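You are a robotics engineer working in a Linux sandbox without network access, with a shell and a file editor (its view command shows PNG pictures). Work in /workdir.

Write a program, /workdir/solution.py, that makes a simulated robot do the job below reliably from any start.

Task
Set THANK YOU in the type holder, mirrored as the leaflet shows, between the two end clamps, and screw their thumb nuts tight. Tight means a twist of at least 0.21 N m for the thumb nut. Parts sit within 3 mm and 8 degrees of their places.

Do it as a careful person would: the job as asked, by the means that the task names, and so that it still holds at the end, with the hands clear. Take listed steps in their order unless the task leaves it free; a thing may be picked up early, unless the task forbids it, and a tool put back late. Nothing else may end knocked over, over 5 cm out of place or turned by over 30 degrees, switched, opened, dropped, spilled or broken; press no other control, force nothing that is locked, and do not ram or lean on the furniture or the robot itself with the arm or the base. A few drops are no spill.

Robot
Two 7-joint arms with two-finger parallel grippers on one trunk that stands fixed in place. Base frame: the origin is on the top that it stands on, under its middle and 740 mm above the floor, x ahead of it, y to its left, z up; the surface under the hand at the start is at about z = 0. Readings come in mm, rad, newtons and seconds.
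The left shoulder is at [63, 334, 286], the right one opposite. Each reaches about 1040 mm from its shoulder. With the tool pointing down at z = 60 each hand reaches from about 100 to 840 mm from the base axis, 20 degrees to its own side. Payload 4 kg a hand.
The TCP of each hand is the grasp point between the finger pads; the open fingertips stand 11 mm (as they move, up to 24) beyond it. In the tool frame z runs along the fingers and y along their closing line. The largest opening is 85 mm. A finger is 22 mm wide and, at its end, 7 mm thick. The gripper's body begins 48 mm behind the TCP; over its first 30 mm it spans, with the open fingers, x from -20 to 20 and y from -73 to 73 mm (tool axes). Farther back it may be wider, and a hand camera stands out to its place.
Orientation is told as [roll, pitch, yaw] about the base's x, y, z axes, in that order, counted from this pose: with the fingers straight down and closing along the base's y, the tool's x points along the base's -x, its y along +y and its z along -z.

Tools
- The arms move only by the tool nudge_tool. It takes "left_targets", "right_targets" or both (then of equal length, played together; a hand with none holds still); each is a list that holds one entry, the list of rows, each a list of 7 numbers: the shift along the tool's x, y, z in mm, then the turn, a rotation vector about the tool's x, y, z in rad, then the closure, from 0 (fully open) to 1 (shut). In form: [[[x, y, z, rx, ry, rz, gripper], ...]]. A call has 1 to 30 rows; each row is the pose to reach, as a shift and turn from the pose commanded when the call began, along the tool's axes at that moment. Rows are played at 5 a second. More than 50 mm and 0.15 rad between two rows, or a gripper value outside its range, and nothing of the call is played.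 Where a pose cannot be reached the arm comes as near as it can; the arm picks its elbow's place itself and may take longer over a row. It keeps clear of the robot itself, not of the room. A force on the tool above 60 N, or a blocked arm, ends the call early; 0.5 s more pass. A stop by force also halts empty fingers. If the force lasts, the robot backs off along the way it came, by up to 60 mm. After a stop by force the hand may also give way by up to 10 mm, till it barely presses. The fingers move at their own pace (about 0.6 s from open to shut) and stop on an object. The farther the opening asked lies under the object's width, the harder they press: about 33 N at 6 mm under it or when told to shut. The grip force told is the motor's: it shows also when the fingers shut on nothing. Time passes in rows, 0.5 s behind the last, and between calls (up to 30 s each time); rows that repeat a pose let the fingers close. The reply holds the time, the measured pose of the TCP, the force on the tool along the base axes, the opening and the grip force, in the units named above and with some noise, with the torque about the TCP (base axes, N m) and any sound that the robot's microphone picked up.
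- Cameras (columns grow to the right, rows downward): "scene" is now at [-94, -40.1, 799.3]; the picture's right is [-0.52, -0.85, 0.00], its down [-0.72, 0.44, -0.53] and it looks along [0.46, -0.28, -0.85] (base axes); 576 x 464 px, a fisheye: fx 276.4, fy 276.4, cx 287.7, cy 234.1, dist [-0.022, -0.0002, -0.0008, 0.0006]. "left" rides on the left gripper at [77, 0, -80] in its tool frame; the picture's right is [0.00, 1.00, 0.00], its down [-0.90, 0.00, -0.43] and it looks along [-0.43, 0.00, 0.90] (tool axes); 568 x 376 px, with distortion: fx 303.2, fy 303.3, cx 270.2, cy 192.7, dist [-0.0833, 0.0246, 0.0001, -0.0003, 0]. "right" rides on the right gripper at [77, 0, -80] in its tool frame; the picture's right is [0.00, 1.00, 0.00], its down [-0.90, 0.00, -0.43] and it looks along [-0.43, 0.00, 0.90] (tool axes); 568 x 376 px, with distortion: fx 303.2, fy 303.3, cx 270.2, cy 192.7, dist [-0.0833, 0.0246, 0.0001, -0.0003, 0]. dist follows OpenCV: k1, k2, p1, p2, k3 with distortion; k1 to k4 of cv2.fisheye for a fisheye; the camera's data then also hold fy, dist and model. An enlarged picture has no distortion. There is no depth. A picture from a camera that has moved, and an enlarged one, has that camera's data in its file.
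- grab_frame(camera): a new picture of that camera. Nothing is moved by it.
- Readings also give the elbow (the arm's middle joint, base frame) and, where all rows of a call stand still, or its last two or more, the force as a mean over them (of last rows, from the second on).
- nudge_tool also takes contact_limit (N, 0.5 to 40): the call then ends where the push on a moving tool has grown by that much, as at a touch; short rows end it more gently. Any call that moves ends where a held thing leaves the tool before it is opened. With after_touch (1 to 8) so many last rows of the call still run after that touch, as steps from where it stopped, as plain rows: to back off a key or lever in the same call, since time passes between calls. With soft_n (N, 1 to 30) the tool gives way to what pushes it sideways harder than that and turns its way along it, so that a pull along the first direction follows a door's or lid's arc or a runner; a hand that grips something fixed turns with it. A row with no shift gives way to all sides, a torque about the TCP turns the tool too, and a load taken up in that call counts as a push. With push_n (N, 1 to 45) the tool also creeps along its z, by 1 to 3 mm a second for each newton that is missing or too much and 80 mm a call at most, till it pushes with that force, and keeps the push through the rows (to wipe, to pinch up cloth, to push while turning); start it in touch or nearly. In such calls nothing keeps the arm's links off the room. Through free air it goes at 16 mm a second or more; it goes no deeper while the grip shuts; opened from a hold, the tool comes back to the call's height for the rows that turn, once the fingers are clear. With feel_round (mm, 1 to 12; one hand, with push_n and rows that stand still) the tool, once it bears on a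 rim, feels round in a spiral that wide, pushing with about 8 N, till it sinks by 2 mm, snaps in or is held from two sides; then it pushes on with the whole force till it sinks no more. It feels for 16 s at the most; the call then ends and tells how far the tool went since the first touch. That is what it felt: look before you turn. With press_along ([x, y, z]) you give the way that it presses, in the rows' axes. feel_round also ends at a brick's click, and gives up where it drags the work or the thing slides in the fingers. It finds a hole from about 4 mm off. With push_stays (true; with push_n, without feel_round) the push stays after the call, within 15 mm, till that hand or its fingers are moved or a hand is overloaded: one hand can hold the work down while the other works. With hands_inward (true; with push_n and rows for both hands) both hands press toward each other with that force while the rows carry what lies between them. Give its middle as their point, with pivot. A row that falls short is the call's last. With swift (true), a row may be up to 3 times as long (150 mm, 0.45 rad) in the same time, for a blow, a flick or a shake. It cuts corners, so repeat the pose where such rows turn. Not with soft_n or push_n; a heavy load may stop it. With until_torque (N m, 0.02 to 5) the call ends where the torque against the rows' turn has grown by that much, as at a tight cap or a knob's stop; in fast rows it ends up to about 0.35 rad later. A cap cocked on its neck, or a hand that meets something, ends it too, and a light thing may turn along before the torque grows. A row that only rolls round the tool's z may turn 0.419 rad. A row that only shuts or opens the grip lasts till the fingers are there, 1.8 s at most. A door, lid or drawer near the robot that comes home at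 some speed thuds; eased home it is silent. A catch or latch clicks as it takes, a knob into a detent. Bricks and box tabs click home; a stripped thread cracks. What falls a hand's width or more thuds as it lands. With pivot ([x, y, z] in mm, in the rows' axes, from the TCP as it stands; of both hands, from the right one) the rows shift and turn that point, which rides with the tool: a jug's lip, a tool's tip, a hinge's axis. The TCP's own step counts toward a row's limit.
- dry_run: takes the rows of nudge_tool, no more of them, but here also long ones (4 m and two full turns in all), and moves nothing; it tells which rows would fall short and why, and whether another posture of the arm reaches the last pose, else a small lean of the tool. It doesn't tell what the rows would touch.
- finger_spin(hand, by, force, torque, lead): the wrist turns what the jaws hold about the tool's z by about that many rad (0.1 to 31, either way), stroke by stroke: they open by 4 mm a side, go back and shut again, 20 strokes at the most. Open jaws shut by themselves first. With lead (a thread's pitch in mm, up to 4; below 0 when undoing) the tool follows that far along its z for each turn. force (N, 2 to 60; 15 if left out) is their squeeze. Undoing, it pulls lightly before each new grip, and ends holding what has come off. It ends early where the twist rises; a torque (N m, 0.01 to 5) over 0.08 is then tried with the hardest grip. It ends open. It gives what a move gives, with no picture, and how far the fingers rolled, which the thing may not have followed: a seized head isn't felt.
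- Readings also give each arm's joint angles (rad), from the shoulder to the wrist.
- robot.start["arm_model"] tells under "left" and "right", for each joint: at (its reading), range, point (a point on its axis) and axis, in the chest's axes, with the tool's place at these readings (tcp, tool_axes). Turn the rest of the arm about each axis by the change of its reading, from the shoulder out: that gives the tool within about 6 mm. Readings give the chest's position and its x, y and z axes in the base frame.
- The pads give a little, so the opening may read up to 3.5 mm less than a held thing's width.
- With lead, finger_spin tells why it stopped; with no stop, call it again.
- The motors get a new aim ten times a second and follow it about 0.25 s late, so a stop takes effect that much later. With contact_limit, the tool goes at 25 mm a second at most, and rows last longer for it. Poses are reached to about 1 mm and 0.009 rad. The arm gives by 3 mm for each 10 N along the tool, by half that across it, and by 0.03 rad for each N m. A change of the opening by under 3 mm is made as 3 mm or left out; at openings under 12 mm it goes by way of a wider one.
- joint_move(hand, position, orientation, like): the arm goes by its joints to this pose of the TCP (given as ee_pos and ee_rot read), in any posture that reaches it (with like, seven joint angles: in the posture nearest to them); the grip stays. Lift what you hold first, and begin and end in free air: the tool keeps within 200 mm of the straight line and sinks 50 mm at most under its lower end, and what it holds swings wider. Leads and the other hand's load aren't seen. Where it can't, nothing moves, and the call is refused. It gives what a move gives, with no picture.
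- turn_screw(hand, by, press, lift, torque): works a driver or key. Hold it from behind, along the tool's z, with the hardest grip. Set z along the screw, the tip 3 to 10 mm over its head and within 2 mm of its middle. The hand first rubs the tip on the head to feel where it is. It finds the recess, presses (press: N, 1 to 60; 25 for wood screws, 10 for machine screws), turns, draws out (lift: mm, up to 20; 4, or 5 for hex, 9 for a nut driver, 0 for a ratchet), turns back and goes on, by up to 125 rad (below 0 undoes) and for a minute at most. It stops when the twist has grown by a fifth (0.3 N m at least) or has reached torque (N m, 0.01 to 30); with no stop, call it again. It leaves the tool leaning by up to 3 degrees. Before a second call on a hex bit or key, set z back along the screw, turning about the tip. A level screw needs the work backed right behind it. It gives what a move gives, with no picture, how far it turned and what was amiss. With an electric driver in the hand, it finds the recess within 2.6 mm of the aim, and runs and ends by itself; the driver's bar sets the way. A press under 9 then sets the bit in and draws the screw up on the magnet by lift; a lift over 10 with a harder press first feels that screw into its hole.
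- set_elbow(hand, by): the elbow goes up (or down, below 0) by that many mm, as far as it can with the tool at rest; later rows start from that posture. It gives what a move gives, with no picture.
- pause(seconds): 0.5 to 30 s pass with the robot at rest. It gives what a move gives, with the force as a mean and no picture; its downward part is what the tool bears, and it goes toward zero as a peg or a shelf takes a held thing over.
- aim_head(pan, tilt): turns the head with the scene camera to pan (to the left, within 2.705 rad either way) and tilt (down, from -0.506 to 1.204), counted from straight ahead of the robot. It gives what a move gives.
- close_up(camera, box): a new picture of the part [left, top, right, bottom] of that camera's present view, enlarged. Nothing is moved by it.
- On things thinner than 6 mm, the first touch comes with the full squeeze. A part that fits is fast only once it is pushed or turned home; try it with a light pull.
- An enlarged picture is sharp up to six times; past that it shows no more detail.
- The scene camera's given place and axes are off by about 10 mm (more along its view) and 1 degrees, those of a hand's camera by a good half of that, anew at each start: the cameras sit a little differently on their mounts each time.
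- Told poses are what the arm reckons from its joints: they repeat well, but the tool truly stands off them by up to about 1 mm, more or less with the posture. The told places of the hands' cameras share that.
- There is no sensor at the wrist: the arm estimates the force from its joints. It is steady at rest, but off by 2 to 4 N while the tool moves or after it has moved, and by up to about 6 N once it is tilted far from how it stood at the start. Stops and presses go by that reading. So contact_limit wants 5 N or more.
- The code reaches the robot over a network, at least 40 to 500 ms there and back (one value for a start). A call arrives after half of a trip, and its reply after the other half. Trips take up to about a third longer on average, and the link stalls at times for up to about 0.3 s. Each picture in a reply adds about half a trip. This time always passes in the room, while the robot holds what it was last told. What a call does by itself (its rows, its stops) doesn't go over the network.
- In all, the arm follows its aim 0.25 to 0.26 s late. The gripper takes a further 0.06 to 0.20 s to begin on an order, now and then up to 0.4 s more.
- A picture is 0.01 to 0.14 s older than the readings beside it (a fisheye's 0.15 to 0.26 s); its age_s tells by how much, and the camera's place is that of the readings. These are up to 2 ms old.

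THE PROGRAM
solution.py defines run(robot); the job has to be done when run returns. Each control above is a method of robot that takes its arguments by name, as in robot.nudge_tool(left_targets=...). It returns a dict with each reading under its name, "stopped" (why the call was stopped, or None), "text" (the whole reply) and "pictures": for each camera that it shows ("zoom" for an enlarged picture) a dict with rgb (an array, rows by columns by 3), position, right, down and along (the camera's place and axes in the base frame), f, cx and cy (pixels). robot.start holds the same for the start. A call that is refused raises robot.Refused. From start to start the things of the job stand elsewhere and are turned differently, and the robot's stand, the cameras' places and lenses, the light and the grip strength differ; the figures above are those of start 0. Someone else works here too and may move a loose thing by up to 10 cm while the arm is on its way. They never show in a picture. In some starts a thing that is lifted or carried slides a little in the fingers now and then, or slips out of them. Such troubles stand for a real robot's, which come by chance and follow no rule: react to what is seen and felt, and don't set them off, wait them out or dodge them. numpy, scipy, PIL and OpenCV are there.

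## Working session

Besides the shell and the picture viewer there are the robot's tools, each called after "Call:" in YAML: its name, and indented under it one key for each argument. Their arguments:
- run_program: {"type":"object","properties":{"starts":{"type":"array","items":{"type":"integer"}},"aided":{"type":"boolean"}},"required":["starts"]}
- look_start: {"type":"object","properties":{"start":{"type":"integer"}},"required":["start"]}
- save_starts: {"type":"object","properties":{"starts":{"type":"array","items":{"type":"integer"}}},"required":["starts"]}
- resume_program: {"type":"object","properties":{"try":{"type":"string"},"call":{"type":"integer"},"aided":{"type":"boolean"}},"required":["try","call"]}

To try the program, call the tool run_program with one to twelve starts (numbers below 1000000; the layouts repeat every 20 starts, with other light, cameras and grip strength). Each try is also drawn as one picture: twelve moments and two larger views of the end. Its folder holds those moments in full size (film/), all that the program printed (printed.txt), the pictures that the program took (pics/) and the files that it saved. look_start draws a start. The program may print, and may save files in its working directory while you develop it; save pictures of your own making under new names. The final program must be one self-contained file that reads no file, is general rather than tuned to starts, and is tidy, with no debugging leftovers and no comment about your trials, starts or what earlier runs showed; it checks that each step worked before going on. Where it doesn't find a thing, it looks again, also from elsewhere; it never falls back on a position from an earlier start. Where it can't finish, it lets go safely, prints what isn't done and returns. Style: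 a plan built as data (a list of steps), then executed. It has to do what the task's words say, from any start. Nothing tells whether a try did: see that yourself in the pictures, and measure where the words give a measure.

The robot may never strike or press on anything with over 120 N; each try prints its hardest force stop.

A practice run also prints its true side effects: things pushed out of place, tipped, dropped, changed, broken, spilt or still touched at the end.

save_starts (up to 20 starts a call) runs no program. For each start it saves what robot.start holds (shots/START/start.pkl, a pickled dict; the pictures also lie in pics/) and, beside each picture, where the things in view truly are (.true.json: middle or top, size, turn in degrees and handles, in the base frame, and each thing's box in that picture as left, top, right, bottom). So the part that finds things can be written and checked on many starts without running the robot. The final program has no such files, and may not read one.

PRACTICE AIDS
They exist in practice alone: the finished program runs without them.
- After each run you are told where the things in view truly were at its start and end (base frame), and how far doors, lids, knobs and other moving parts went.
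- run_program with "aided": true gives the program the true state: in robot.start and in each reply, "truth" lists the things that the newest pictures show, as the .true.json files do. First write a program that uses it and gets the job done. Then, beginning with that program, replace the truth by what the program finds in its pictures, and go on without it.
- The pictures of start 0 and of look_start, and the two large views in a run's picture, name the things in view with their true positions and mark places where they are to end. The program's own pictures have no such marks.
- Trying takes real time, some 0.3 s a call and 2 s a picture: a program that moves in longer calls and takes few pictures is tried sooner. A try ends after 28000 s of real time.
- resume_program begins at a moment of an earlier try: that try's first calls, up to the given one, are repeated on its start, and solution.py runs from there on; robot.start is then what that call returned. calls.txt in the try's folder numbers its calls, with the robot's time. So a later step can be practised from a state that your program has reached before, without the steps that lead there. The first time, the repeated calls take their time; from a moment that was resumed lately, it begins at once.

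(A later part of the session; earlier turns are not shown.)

```bash
cd /workdir && wc -l src/*.py && cat src/a_head.py src/b_vision.py
```

```text
  293 src/a_head.py
  369 src/b_vision.py
  243 src/c_arm.py
  311 src/d_room.py
  486 src/e_job.py
  107 src/z_debug.py
 1809 total
"""Sets THANK YOU in the type holder, between the end clamps, and screws the thumb nuts tight.

Lengths are in mm and angles in rad.  A frame is a 4 x 4 matrix; a pose is (x, y, z, yaw, pitch).
The holder's frame has x to the right as seen from the red rail, and y from the red rail to the
grey one.  A part's frame lies in its underside: under the middle of a block, with y toward the
top of its letter, and under the hole of a nut or clamp, with x from a clamp's bar to its tab.
The hand's frame lies in the TCP, with z toward the wrist, y along the closing line and the camera
on the side of -x.
"""
import itertools
from contextlib import suppress
from dataclasses import dataclass
from functools import cache, cached_property

import cv2
import numpy as np
from numpy import pi
from numpy.linalg import inv, norm
from scipy.ndimage import gaussian_filter1d
from scipy.optimize import least_squares
from scipy.spatial.transform import Rotation

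# ---------------------------------------------------------------------------------- the job

PLATE_TOP, RAIL_TOP, STUD_TOP = 12.0, 22.0, 34.5
STUD_X, ROW_Y = 100.0, 28.4
COLUMNS = [-48.7 + 24.2 * k for k in range(5)]
THREAD_LEAD, TORQUE = 1.25, 0.35


@dataclass(frozen=True)
class Step:
    action: str
    kind: str
    place: tuple  # x, y, z and yaw in the holder's frame

    def __str__(self):
        return f"{self.action} the {self.kind} at x {self.place[0]:.0f}, y {self.place[1]:.0f}"


PLAN = [
    Step("hang", "clamp", (-STUD_X, 0, PLATE_TOP, pi)),
    Step("hang", "clamp", (STUD_X, 0, PLATE_TOP, 0)),
    *[Step("set", kind, (x, y, PLATE_TOP, 0))
      for y, row in ((ROW_Y, ("K", "N", "A", "H", "T")), (-ROW_Y, ("heart", "U", "O", "Y", "heart")))
      for x, kind in zip(COLUMNS, row)],
    Step("screw", "nut", (-STUD_X, 0, RAIL_TOP, 0)),
    Step("screw", "nut", (STUD_X, 0, RAIL_TOP, 0)),
]


class Setback(Exception):
    """A step did not work, and may be tried again."""


class Impasse(Exception):
    """The job cannot be finished."""


# ---------------------------------------------------------------------------------- geometry

def frame(x=0.0, y=0.0, z=0.0, yaw=0.0, pitch=0.0):
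    """The frame of a pose, or the frames of arrays of them."""
    c, s, cp, sp = np.cos(yaw), np.sin(yaw), np.cos(pitch), np.sin(pitch)
    cells = np.broadcast_arrays(c * cp, -s, c * sp, x, s * cp, c, s * sp, y, -sp, 0, cp, z, 0, 0, 0, 1)
    return np.stack(cells, -1).reshape(cells[0].shape + (4, 4)).astype(float)


def rigid(shift, rotation):
    result = np.eye(4)
    result[:3, :3], result[:3, 3] = rotation, shift
    return result


def twist(vector):
    """The frame of a shift and a rotation vector."""
    return rigid(vector[:3], cv2.Rodrigues(np.asarray(vector[3:6], float))[0])


def untwist(matrix):
    return np.r_[matrix[:3, 3], Rotation.from_matrix(matrix[:3, :3]).as_rotvec()]


def pose_of(matrix):
    yaw = np.arctan2(-matrix[0, 1], matrix[1, 1])
    return np.r_[matrix[:3, 3], yaw, np.arctan2(-matrix[2, 0], matrix[2, 2])]


def apply(matrix, points):
    return np.asarray(points, float) @ matrix[:3, :3].T + matrix[:3, 3]


def wrap(angle, period=2 * pi):
    return (angle + period / 2) % period - period / 2


def grid(xs, ys, z=0.0):
    x, y = np.meshgrid(xs, ys)
    return np.stack([x, y, np.full(x.shape, z)], -1)


def apart(a, b):
    """The distance between two frames as seen from above."""
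    return norm(a[:2, 3] - b[:2, 3])


@dataclass
class Solid:
    """A box with rounded edges; with two sizes of zero, a rod."""
    place: np.ndarray
    half: tuple
    radius: float = 0.0

    def distance(self, points):
        beyond = np.abs((points - self.place[:3, 3]) @ self.place[:3, :3]) - self.half
        return norm(np.maximum(beyond, 0), axis=-1) + np.minimum(beyond.max(-1), 0) - self.radius


def rod(start, end, radius):
    start, end = np.asarray(start, float), np.asarray(end, float)
    dx, dy, dz = end - start
    place = frame(*(start + end) / 2, np.arctan2(dy, dx), np.arctan2(np.hypot(dx, dy), dz))
    return Solid(place, (0, 0, norm(end - start) / 2), radius)


def clearance(balls, solids):
    """The least gap between balls (x, y, z, radius) and solids."""
    return min(((s.distance(balls[..., :3]) - balls[..., 3]).min() for s in solids), default=np.inf)


# ---------------------------------------------------------------------------------- the parts

# Colour weights that are higher inside an outline than outside; ANY takes any change of colour.
INK, BLUE, RED, GREY, ANY = (0, -1, 0), (-1, 0, 1), (1, -1, 0), (-0.5, 0, 1), (0, 0, 0)


def arc(x, y, radius, start, end, count=7):
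    angles = np.radians(np.linspace(start, end, count))
    return list(zip(x + radius * np.cos(angles), y + radius * np.sin(angles)))


def both_sides(right_half):
    return right_half + [(-x, y) for x, y in reversed(right_half)]


def edge_points(lines, top, foot, colour, spacing=1.0):
    """Rows of x, y, outward normal, top height, foot height and colour weights along polylines.

    The inside lies to the left of a line.  Where the face under an edge is turned to the camera,
    the outline is seen at the foot; with a foot of nan such an edge is left out.
    """
    rows = []
    for line in lines:
        for a, b in itertools.pairwise(np.array(line, float)):
            length = norm(b - a)
            if length > 0.3:
                along, count = (b - a) / length, max(1, round(length / spacing) - 1)
                for offset in (np.arange(count) - (count - 1) / 2) * length / (count + 1):
                    rows.append([*((a + b) / 2 + offset * along), along[1], -along[0], top, foot, *colour])
    return np.array(rows)


def closed(polygons):
    return [polygon + polygon[:1] for polygon in polygons]


def prism(outline, bottom, top, bare_bottom=(), bare_top=()):
    """Rows of a point on a prism and its outward normal, as long as the area that it stands for.

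    The bare polygons are left out of its ends.
    """
    rows = []
    for z, sense, bare in ((bottom, -1, bare_bottom), (top, 1, bare_top)):
        polygons = [np.float32(polygon) for polygon in (outline, *bare)]
        rows += [(x, y, z, 0, 0, 4 * sense) for x, y in itertools.product(np.arange(-43.01, 44, 2), repeat=2)
                 if sum(cv2.pointPolygonTest(polygon, (x, y), False) > 0 for polygon in polygons) % 2]
    for a, b in itertools.pairwise(np.array(outline + outline[:1], float)):
        along, up = int(norm(b - a) / 2) + 1, int((top - bottom) / 2)
        dx, dy = (b - a) / along * (top - bottom) / up
        rows += [(*(a + (b - a) * (i + 0.5) / along), bottom + (top - bottom) * (k + 0.5) / up, dy, -dx, 0)
                 for i in range(along) for k in range(up)]
    return np.array(rows)


@dataclass
class Shape:
    family: str
    polygons: list  # the figure that is seen from above
    height: float
    edges: np.ndarray
    material: str
    skin: np.ndarray  # the surface on which the material shows
    boxes: list  # x of the middle, half length and half width of what it fills
    grasps: list  # a frame with y along the closing line, the width there, and whether it can be put in so
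    depth: float  # how far the fingertips reach down past its middle when it is put in
    symmetry: int = 1


def grasps(height, *lines):
    """Both ways of gripping along each level line (x, yaw, width, direct), and from top to underside."""
    frames = [(frame(x, 0, height / 2, yaw), width, direct) for x, yaw, width, direct in lines]
    frames.append((twist((0, 0, height / 2, pi / 2, 0, 0)), height, False))
    return [(line @ frame(yaw=yaw), width, direct) for line, width, direct in frames for yaw in (0, pi)]


def block(*polygons, family="letter", symmetry=1):
    feet = edge_points([[(11.35, -15), (11.35, 15)], [(-11.35, 15), (-11.35, -15)]], np.nan, 0, ANY, 2)
    edges = np.vstack([edge_points(closed(polygons), 28.6, 26.3, INK), feet])
    skin = prism(both_sides([(12, -16), (12, 16)]), 0, 26.3, bare_top=polygons)
    return Shape(family, polygons, 28.6, edges, "wood", skin, [(0, 12, 16)],
                 grasps(28.6, (0, 0, 32, True), (0, pi / 2, 24, False)), 0.8, symmetry)


def stadium(radius):
    return both_sides(arc(0, -3, radius, -90, 0) + arc(0, 3, radius, 0, 90))


CLAMP = [[(-39, -44), (-25, -44), (-25, -13), (18, -13), (18, 13), (-25, 13), (-25, 44), (-39, 44)]]
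NUT, BOSS = [arc(0, 0, 14.3, 0, 360, 37)], [arc(0, 0, 8, 0, 360, 25)]
SHAPES = {
    "T": block(both_sides([(2, -13), (2, 9), (10, 9), (10, 13)])),
    "H": block(both_sides([(6, -2), (6, -13), (10, -13), (10, 13), (6, 13), (6, 2)]), symmetry=2),
    "A": block(both_sides([(4.1, -7), (5.8, -13), (10, -13), (2.65, 13)]),
               [(0, 7.1), (2.9, -3), (-2.9, -3)]),
    "N": block([(-10, -13), (-5.2, -13), (6, 5.4), (6, -13), (10, -13), (10, 13), (5.2, 13),
                (-6, -5.4), (-6, 13), (-10, 13)], symmetry=2),
    "K": block([(-10, -13), (-5.15, -13), (2.85, -0.65), (6, -3.9), (6, -13), (10, -13), (10, 13),
                (6, 13), (6, 2.3), (-4.35, 13), (-10, 13), (-0.25, 2.65)]),
    "Y": block(both_sides([(2, -13), (2, -1.3), (10, 13), (5.4, 13), (0, 3.2)])),
    "O": block(stadium(10), stadium(6)[::-1], symmetry=2),
    "U": block(both_sides(arc(0, -3, 10, -90, 0) + [(10, 13), (6, 13)] + arc(0, -3, 6, 0, -90))),
    "heart": block(both_sides([(0, -10.3)] + arc(4.8, 3.9, 5.25, -40, 156, 11)), family="heart"),
    "clamp": Shape("clamp", CLAMP, 10.0,
                   np.vstack([edge_points(closed(CLAMP), 9.8, np.nan, BLUE, 2),
                              edge_points([arc(0, 0, 4.6, 360, 0, 25)], 10, 10, ANY)]),
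                   "blue", prism(*CLAMP, 0, 10), [(-32, 7, 44), (-3.5, 21.5, 13)],
                   grasps(10, (0, 0, 26, True), (-10.5, pi / 2, 57, False)), 2.5),
    "nut": Shape("nut", NUT, 14.0, edge_points(NUT + [arc(0, 0, 4.3, 360, 0, 37)], 14, 14, ANY, 3),
                 "brass", np.vstack([prism(*NUT, 4, 14, bare_bottom=BOSS), prism(*BOSS, 0, 4, bare_top=BOSS)]),
                 [(0, 14, 14)], grasps(14, *[(0, k * pi / 4, 28.5, True) for k in range(4)]), 3.5, 40),
}

PLATE_CORNERS = [[(s * x, s * y) for x, y in corner] for s in (1, -1) for corner in (
    [(84, -55.4), (124, -55.4), (124, -16)], [(124, 16), (124, 55.4), (84, 55.4)])]
HOLDER_EDGES = np.vstack([
    edge_points(PLATE_CORNERS, 11.6, np.nan, GREY, 3),
    edge_points([[(-77, -55.1), (77, -55.1)], [(77, -44.75), (-77, -44.75)]], 20.5, np.nan, RED, 3),
    edge_points([[(77.8, -53.4), (77.8, -46.2)], [(-77.8, -46.2), (-77.8, -53.4)]], RAIL_TOP, np.nan, RED),
])


@dataclass(eq=False)
class Part:
    kind: str
    place: np.ndarray
    seen_from: float = 0.0  # the distance of the camera that saw it
    stray: bool = False  # it may lie in any way, and was not found by the figure on its top

    @property
    def shape(self):
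        return SHAPES[self.kind]

    @property
    def middle(self):
        return apply(self.place, (0, 0, self.shape.height / 2))

    @property
    def tilt(self):
        return np.arccos(np.clip(self.place[2, 2], -1, 1))

    def corners(self, margin=0.0):
        """Points on the edges of its top and its underside."""
        return apply(self.place, [(x + u * (a + margin), v * (b + margin), z) for x, a, b in self.shape.boxes
                                  for u in (-1, 0, 1) for v in (-1, 0, 1) for z in (-margin, self.shape.height + margin)])

    def solids(self):
        half = self.shape.height / 2
        return [Solid(self.place @ frame(x, 0, half), (a, b, half)) for x, a, b in self.shape.boxes]

    def overlaps(self, other):
        return apart(self.place, other.place) < 70 and min(
            solid.distance(a.middle) for a, b in ((self, other), (other, self)) for solid in b.solids()) < 9

    def lowered(self, level):
        """Its frame when it is lowered till it touches that level."""
        return frame(z=level - self.corners()[:, 2].min()) @ self.place

    def is_at(self, goal):
        shift = untwist(inv(goal) @ self.place)
        turn = wrap(shift[5], 2 * pi / self.shape.symmetry)
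        return norm(shift[:3]) < 3 and abs(turn) < 0.12 and self.tilt < 0.12


# ---------------------------------------------------------------------------------- seeing

class View:
    """A picture with its camera; the mount takes the told frame of the camera to the true one."""

    def __init__(self, picture, mount):
        axes = np.array([picture[name] for name in ("right", "down", "along")], float).T
        self.told = rigid(picture["position"], Rotation.from_matrix(axes).as_matrix())
        self.camera = self.told @ mount
        self.picture = picture
        self.rgb = np.asarray(picture["rgb"], np.float32)

    @property
    def eye(self):
        return self.camera[:3, 3]

    @cached_property
    def tints(self):
        """The log of each pixel's colour against that of the brown table round about."""
        coarse = self.rgb[::8, ::8].copy()
        brownness = log_ratio(coarse, 0, 2)
        brown = brownness >= min(0.2, brownness.max())
        coarse[~brown] = np.median(coarse[brown], axis=0)
        table = cv2.resize(cv2.medianBlur(coarse.astype(np.uint8), 25), self.rgb.shape[1::-1])
        return np.log((self.rgb + 8) / (table + np.float32(8)))

    def pixels(self, points):
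        lens, local = self.picture, apply(inv(self.camera), points)
        across = np.maximum(norm(local[..., :2], axis=-1), 1e-9)
        angle = np.arctan2(across, local[..., 2])
        if lens.get("model") == "fisheye":
            radius = angle * np.polyval([*lens["dist"][3::-1], 1], angle ** 2)
        else:
            radius = np.tan(np.minimum(angle, 1.2))
            if "dist" in lens:
                radius = radius * np.polyval([*lens["dist"][1::-1], 1], radius ** 2)
        focal = np.array([lens["f"], lens.get("fy", lens["f"])])
        return local[..., :2] * (radius / across)[..., None] * focal + [lens["cx"], lens["cy"]]

    def sample(self, picture, points, outside):
        pixels = self.pixels(points).astype(np.float32)
        return cv2.remap(picture, pixels, None, cv2.INTER_LINEAR, borderValue=(outside,) * 3)

    def colours(self, points):
        """The colours at a 2-D array of points; nan outside the picture."""
        return self.sample(self.rgb, points, np.nan)

    def footprint(self, base):
        """The least and greatest x and y, in the frame base, of the table that is in the picture."""
        points = grid(np.arange(-700, 701, 20), np.arange(-400, 401, 20), 15)
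        inside = points[np.isfinite(self.colours(apply(base, points))[..., 0])][:, :2]
        return (inside.min(0) - 20, inside.max(0) + 20) if len(inside) else (np.zeros(2), np.zeros(2))


def seen_height(view, edges, place):
    """The height at which each edge point shows in the outline: its foot where it faces the camera."""
    facing = ((apply(inv(place), view.eye)[:2] - edges[:, :2]) * edges[:, 2:4]).sum(1) > 0
< truncated lines 359-378 >
...x(1)
    before, peak, after = (steps[np.arange(len(best)), best + k] for k in (-1, 0, 1))
    found = (peak > 2) & (peak > before) & (peak >= after) & np.isfinite(height)
    shift = offsets[best] + spacing * (after - before) / np.maximum(2 * (2 * peak - before - after), 1e-6)
    rays = apply(inv(view.camera) @ place, points + shift[:, None] * across)
    return np.c_[xy, normal, height, rays][found]


def misfit(traced, camera, place):
    """How far outside its edge each traced ray meets the thing."""
    local = inv(place) @ camera
    eye, rays = local[:3, 3], traced[:, 5:] @ local[:3, :3].T
    hits = eye[:2] + rays[:, :2] * ((traced[:, 4] - eye[2]) / rays[:, 2])[:, None]
    return ((hits - traced[:, :2]) * traced[:, 2:4]).sum(1)


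def solve(misfits, start, spread, noise):
    """Robust least squares for values that lie about spread from zero, and a swelling of the outline."""
    spread = np.r_[spread, 0.3]

    def residuals(scaled):
        values = scaled * spread
        errors = (misfits(values[:-1]) - values[-1]) / noise
        return np.r_[np.sign(errors) * np.sqrt(np.log1p(errors ** 2)), scaled]

    return least_squares(residuals, np.r_[start, 0] / spread, method="lm", max_nfev=400).x[:-1] * spread[:-1]


def fit(view, edges, guess, spread, reaches, turn=0.0):
    """Lays the edges on the picture.  Returns their frame, the share that agrees, and the traced rows.

    The spread tells how far the guess may be off, along and about its axes turned by turn.
    """
    centre = frame(z=np.nanmean(edges[:, 4]), yaw=turn)
    pixel = norm(view.eye - guess[:3, 3]) / view.picture["f"]

    def place(values):
        return guess @ centre @ twist(values) @ inv(centre)

    values = np.zeros(6)
    for reach in reaches:
        traced = trace(view, edges, place(values), reach)
        values = solve(lambda v: misfit(traced, view.camera, place(v)), values, spread, reach / 4)
    agree = np.abs(misfit(traced, view.camera, place(values))) < max(0.5, 0.8 * pixel)
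    return place(values), agree.sum() / np.isfinite(seen_height(view, edges, place(values))).sum(), traced


def log_ratio(rgb, above, below):
    return np.log((rgb[..., above] + 8) / (rgb[..., below] + 8))


def glare(rgb):
    return np.clip((rgb[..., 0] - 215) / 30, 0, 1.3)


def brassiness(rgb):
    """Brass is a deep yellow, unless it mirrors a lamp."""
    return np.minimum(log_ratio(rgb, 1, 2) + glare(rgb), 1.4)


def evidence(view, material, known=()):
    """A picture that is 1 where a material shows, -1 where it does not, and 0 where that tells nothing."""
    red, green, blue = np.moveaxis(view.tints, -1, 0)
    yellow = green - blue
    if material == "wood":
        level = np.minimum(yellow + np.clip(green / 2 - 0.09, -0.14, 0.14), 0.6 - yellow) / 0.06
    elif material == "brass":
        level = np.maximum((yellow - 0.6) / 0.15, np.minimum(glare(view.rgb) - 1, 0))
    else:
        level = (blue - red - 0.7) / 0.2
    picture = np.clip(level, -1, 1).astype(np.float32)
    for part in known:
        if part.shape.material == material:
            cv2.fillConvexPoly(picture, cv2.convexHull(view.pixels(part.corners(1.5)).astype(np.int32)), 0)
    return picture


def cover(view, picture, skin, places):
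    """For each frame, the evidence summed over what shows of the skin, and the solid angle of that."""
    turns = places[:, :3, :3].transpose(0, 2, 1)
    points = skin[:, :3] @ turns + places[:, None, :3, 3]
    rays = view.eye - points
    angles = np.maximum(0, (skin[:, 3:] @ turns * rays).sum(-1)) / norm(rays, axis=-1) ** 3
    return (angles * view.sample(picture, points, 0)).sum(1), angles.sum(1)


def agreement(view, part):
    """From 1 where all of the part's outline is filled with its material, to -1 where none is."""
    found, whole = cover(view, evidence(view, part.shape.material), part.shape.skin, part.place[None])
    return found[0] / whole[0]


def blobs(view, base, material, known):
    """Points over the table at which the material shows outside the known parts, the plainest first."""
    points = apply(base, grid(np.arange(-660, 661, 3), np.arange(-370, 371, 3), 14))
    shows = np.maximum(view.sample(evidence(view, material, known), points, 0), 0)
    share = cv2.blur(shows, (7, 7)) - 1.5 * cv2.blur(shows, (35, 35))
    peaks = (share > 0.3) & (share == cv2.dilate(share, np.ones((5, 5))))
    return points[peaks][np.argsort(-share[peaks])]


def locate(views, kind, point, known, level):
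    """The part near a point that best fills the outlines in several views, and how well it does so.

    Trial frames on every side of the part climb by random steps; the poorer ones drop out.
    """
    shape, dice = SHAPES[kind], np.random.default_rng(0)
    skin = dice.permutation(shape.skin - (0, 0, shape.height / 2, 0, 0, 0))
    pictures = [evidence(view, shape.material, known) for view in views]
    places = np.array([frame(*point, yaw) @ rigid((0, 0, 0), side)
                       for side in Rotation.create_group("O").as_matrix() for yaw in (0, pi / 6, pi / 3)])
    for count, brood, spots, sizes in ((72, 5, 300, (10, 3)), (24, 8, 500, (4, 1)), (6, 16, len(skin), (2, 0.3))):
        places = places[:count]
        for size in np.geomspace(*sizes, 20):
            steps = dice.normal(0, size, (count * brood, 6)) * dice.integers(0, 2, (count * brood, 6))
            steps[::brood] = 0
            trials = np.repeat(places, brood, axis=0)
            trials[:, :3, :3] = Rotation.from_rotvec(steps[:, 3:] / 25).as_matrix() @ trials[:, :3, :3]
            trials[:, :3, 3] += steps[:, :3]
            trials[:, 2, 3] = np.maximum(trials[:, 2, 3], level - (trials[:, 2, :3] @ skin[:, :3].T).min(1))
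            found, whole = np.sum([cover(*pair, skin[:spots], trials) for pair in zip(views, pictures)], axis=0)
            best = np.arange(count) * brood + found.reshape(count, brood).argmax(1)
            best = best[np.argsort(-found[best])]
            places = trials[best]
    part = Part(kind, places[0] @ frame(z=-shape.height / 2), stray=True)
    return settle(part, level), found[best[0]] / whole[best[0]]


def settle(part, level):
    """Levels one of the lines along which the part is gripped, and lays it flat if it nearly lies so."""
    if part.kind == "clamp" and part.tilt > pi / 2:  # both its sides are alike
        part.place = part.place @ twist((0, 0, part.shape.height, pi, 0, 0))
    line = min((line for line, _, _ in part.shape.grasps), key=lambda line: abs((part.place @ line)[2, 1]))
    pose = pose_of(part.place @ line)
    lean = wrap(pose[4], pi / 2)
    flat = abs(lean) < 0.12
    part.place = frame(*pose[:4], pose[4] - flat * lean) @ inv(line)
    if flat and part.corners()[:, 2].min() < level + 4:
        part.place = part.lowered(level)
    return part


# For each family: its mark in a picture, the least contrast and likeness, the template's cell and half size.
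FAMILIES = {
    "letter": (lambda rgb: -np.log(rgb[..., 1:].max(-1) + 20), 0.25, 0.8, 1.5, 13),
    "heart": (lambda rgb: log_ratio(rgb, 0, 1) - np.abs(log_ratio(rgb, 1, 2)) / 2, 0.3, 0.85, 1.5, 13),
    "clamp": (lambda rgb: np.minimum(log_ratio(rgb, 2, 0), 0.5), 0.3, 0.65, 3.0, 21),
    "nut": (brassiness, 0.4, 0.65, 1.5, 13),
}


@cache
def templates(family):
    """The kinds and yaws of a family's templates, with their figures and the cells that count."""
    cell, half = FAMILIES[family][3:]
    size, fine = 2 * half + 1, 8

    def draw(polygons, yaw):
        canvas = np.zeros((size * fine, size * fine), np.float32)
        turned = [np.array(p) @ frame(yaw=yaw)[:2, :2].T * fine / cell + (size * fine - 1) / 2 for p in polygons]
        cv2.fillPoly(canvas, [np.round(p).astype(np.int32) for p in turned], 1)
        return cv2.GaussianBlur(cv2.resize(canvas, (size, size), interpolation=cv2.INTER_AREA), (0, 0), 0.6)

    labels, figures, supports = [], [], []
    for kind, shape in SHAPES.items():
        if shape.family == family:
            for yaw in np.arange(0, 2 * pi / shape.symmetry - 0.01, pi / 20):
                figure = draw(shape.polygons, yaw)
                if family in ("letter", "heart"):
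                    support = draw([both_sides([(10.5, -14.5), (10.5, 14.5)])], yaw) > 0.5
                else:
                    support = cv2.dilate(figure, cv2.getStructuringElement(cv2.MORPH_ELLIPSE, (7, 7))) > 0.5
                    support &= draw([arc(0, 0, 6, 0, 360, 13)], 0) < 0.5
                labels.append((kind, yaw))
                figures.append(figure.ravel())
                supports.append(support.ravel() / support.sum())
    return labels, np.array(figures, np.float32).T, np.array(supports, np.float32).T


def match(view, base, family):
    """The parts of a family that stand on the plane of the frame base, as (likeness, part), best first."""
    mark, least_contrast, least_likeness, cell, half = FAMILIES[family]
    labels, figures, supports = templates(family)
    height, size = SHAPES[labels[0][0]].height, 2 * half + 1
    low, high = view.footprint(base)
    if (high - low).min() < cell * size:
        return []
    points = grid(np.arange(low[0], high[0], cell / 2), np.arange(low[1], high[1], cell / 2), height)
    marks = mark(cv2.GaussianBlur(view.colours(apply(base, points)), (0, 0), 1))[::2, ::2]
    seen = np.isfinite(marks)
    marks = np.where(seen, marks - np.median(marks[seen]), 0).astype(np.float32)
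    disc = cv2.getStructuringElement(cv2.MORPH_ELLIPSE, (half | 1, half | 1))
    standing_out = cv2.blur(marks - cv2.erode(marks, np.ones((size, size))), (half, half))
    likely = (standing_out > least_contrast / 2) & cv2.erode(seen.astype(np.uint8), disc).astype(bool)
    if family == "letter":
        likely &= cv2.dilate(marks, disc) - cv2.erode(marks, disc) > least_contrast
    windows = np.lib.stride_tricks.sliding_window_view(np.pad(marks, half), (size, size))
    centred = figures - (figures * supports).sum(0)
    variance = (centred ** 2 * supports).sum(0)
    hits, cells = [], np.argwhere(likely)
    for chunk in np.array_split(cells, len(cells) // 4000 + 1):
        patches = windows[chunk[:, 0], chunk[:, 1]].reshape(len(chunk), size * size)
        contrast = patches @ (centred * supports) / variance
        scatter = np.maximum(patches ** 2 @ supports - (patches @ supports) ** 2, 1e-6)
        likeness = contrast * np.sqrt(variance / scatter) * (contrast > least_contrast)
        hits += [(row.max(), row.argmax(), *points[2 * i, 2 * j, :2])
                 for row, (i, j) in zip(likeness, chunk) if row.max() > least_likeness]
    found = []
    for likeness, index, x, y in sorted(hits, reverse=True):
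        if all(np.hypot(x - u, y - v) > cell * half for _, _, u, v in found):
            found.append((likeness, index, x, y))
    parts = [(likeness, Part(labels[index][0], base @ frame(x, y, 0, labels[index][1])))
             for likeness, index, x, y in found]
    return [(likeness, part) for likeness, part in parts
            if np.isfinite(view.colours(part.corners()[None])).all() and agreement(view, part) > 0]


def find_holder(view):
    """The holder's frame, roughly: a red rail of the right length with the grey plate beside it."""
    points = grid(np.arange(-100, 800, 2.0), np.arange(-700, 700, 2.0), RAIL_TOP - 3)
    red = np.nan_to_num(log_ratio(view.colours(points), 0, 1)) > 0.7
    count, labels = cv2.connectedComponents(red.astype(np.uint8))
    for label in range(1, count):
        spots = points[labels == label][:, :2]
        if len(spots) > 100:
            variances, axes = np.linalg.eigh(np.cov(spots.T))
            width, length = np.sqrt(12 * variances)
            if width < 30 and 125 < length < 185:
                for sign in (1, -1):
                    holder = frame(*spots.mean(0), 0, np.arctan2(*(sign * axes[::-1, 1]))) @ frame(y=50)
                    plate = view.colours(apply(holder, grid(np.arange(-70, 71, 5), np.arange(-30, 41, 5), 15)))
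                    if np.median(np.abs(log_ratio(plate, 0, 2))) < 0.25:
                        return holder
    return None


def best_outline(view, base, mark, outside, inside, xs, ys, yaws):
    """The frame in which mark is highest at the points inside against the points outside."""
    shifts = grid(xs, ys).reshape(-1, 1, 3)
    scores = []
    for yaw in yaws:
        inner, outer = (mark(view.colours(apply(base, shifts + apply(frame(yaw=yaw), points))))
                        for points in (inside, outside))
        scores.append(np.nan_to_num(inner - outer).mean(1))
    turn, shift = np.unravel_index(np.argmax(scores), np.shape(scores))
    return base @ frame(*shifts[shift, 0], yaws[turn]), np.max(scores)


def table_likeness(view, holder):
    """A function that is near 1 for the colours of the table round the holder, and near 0 for others."""
    around = view.colours(apply(holder, grid(np.arange(-300, 301, 5), np.arange(-200, 81, 5))))
    table = np.nanmedian(log_ratio(around, 0, 2))
    return lambda rgb: np.exp(-((log_ratio(rgb, 0, 2) - table) / (0.35 * table)) ** 2)


def find_leaflet(view, holder):
    """The frame at the middle of the foot of the leaflet's front sheet, and how well it stands out."""
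    table = table_likeness(view, holder)

    def border(inset):
        up = np.arange(10, 100, 6.0)
        sides = [np.c_[np.full(len(up), s * (210 - inset)), up / 2, up * 0.87] for s in (1, -1)]
        return np.vstack([grid(np.arange(-200, 201, 10), [inset / 2], inset * 0.87)[0], *sides])

    return best_outline(view, holder, lambda rgb: 1 - table(rgb), border(-7), border(7),
                        np.arange(-260, 261, 5), np.arange(70, 300, 4), np.radians(np.arange(-12, 13, 1.5)))


def find_wall(view, holder):
    """A frame on the table's far edge, with y toward the wall, and how well that edge stands out."""
    xs = np.arange(-650, 651, 10)
    return best_outline(view, holder, table_likeness(view, holder), grid(xs, [10])[0], grid(xs, [-10])[0],
                        [0], np.arange(280, 600, 4), np.radians(np.arange(-6, 7)))


# How far a camera may be off its told frame, and the holder off a first estimate.
HAND_MOUNT, SCENE_MOUNT = [8, 8, 8, 0.015, 0.015, 0.015], [10, 10, 15, 0.02, 0.02, 0.02]
FREE_ON_TABLE = [30, 30, 0.05, 0.001, 0.001, 0.05]


def calibrate(views, traces, holder, mount_spread, holder_spread):
    """The camera's mount and the holder's frame that agree best with the holder's traced edges."""
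    def misfits(values):
        mount, place = twist(values[:6]), holder @ twist(values[6:])
        return np.concatenate([misfit(traced, view.told @ mount, place) / norm(view.eye - holder[:3, 3]) * 200
                               for view, traced in zip(views, traces)])

    values = np.zeros(12)
    for noise in (10, 2, 0.4):
        values = solve(misfits, values, np.r_[mount_spread, holder_spread], noise)
    return twist(values[:6]), holder @ twist(values[6:]), np.median(np.abs(misfits(values)))
```

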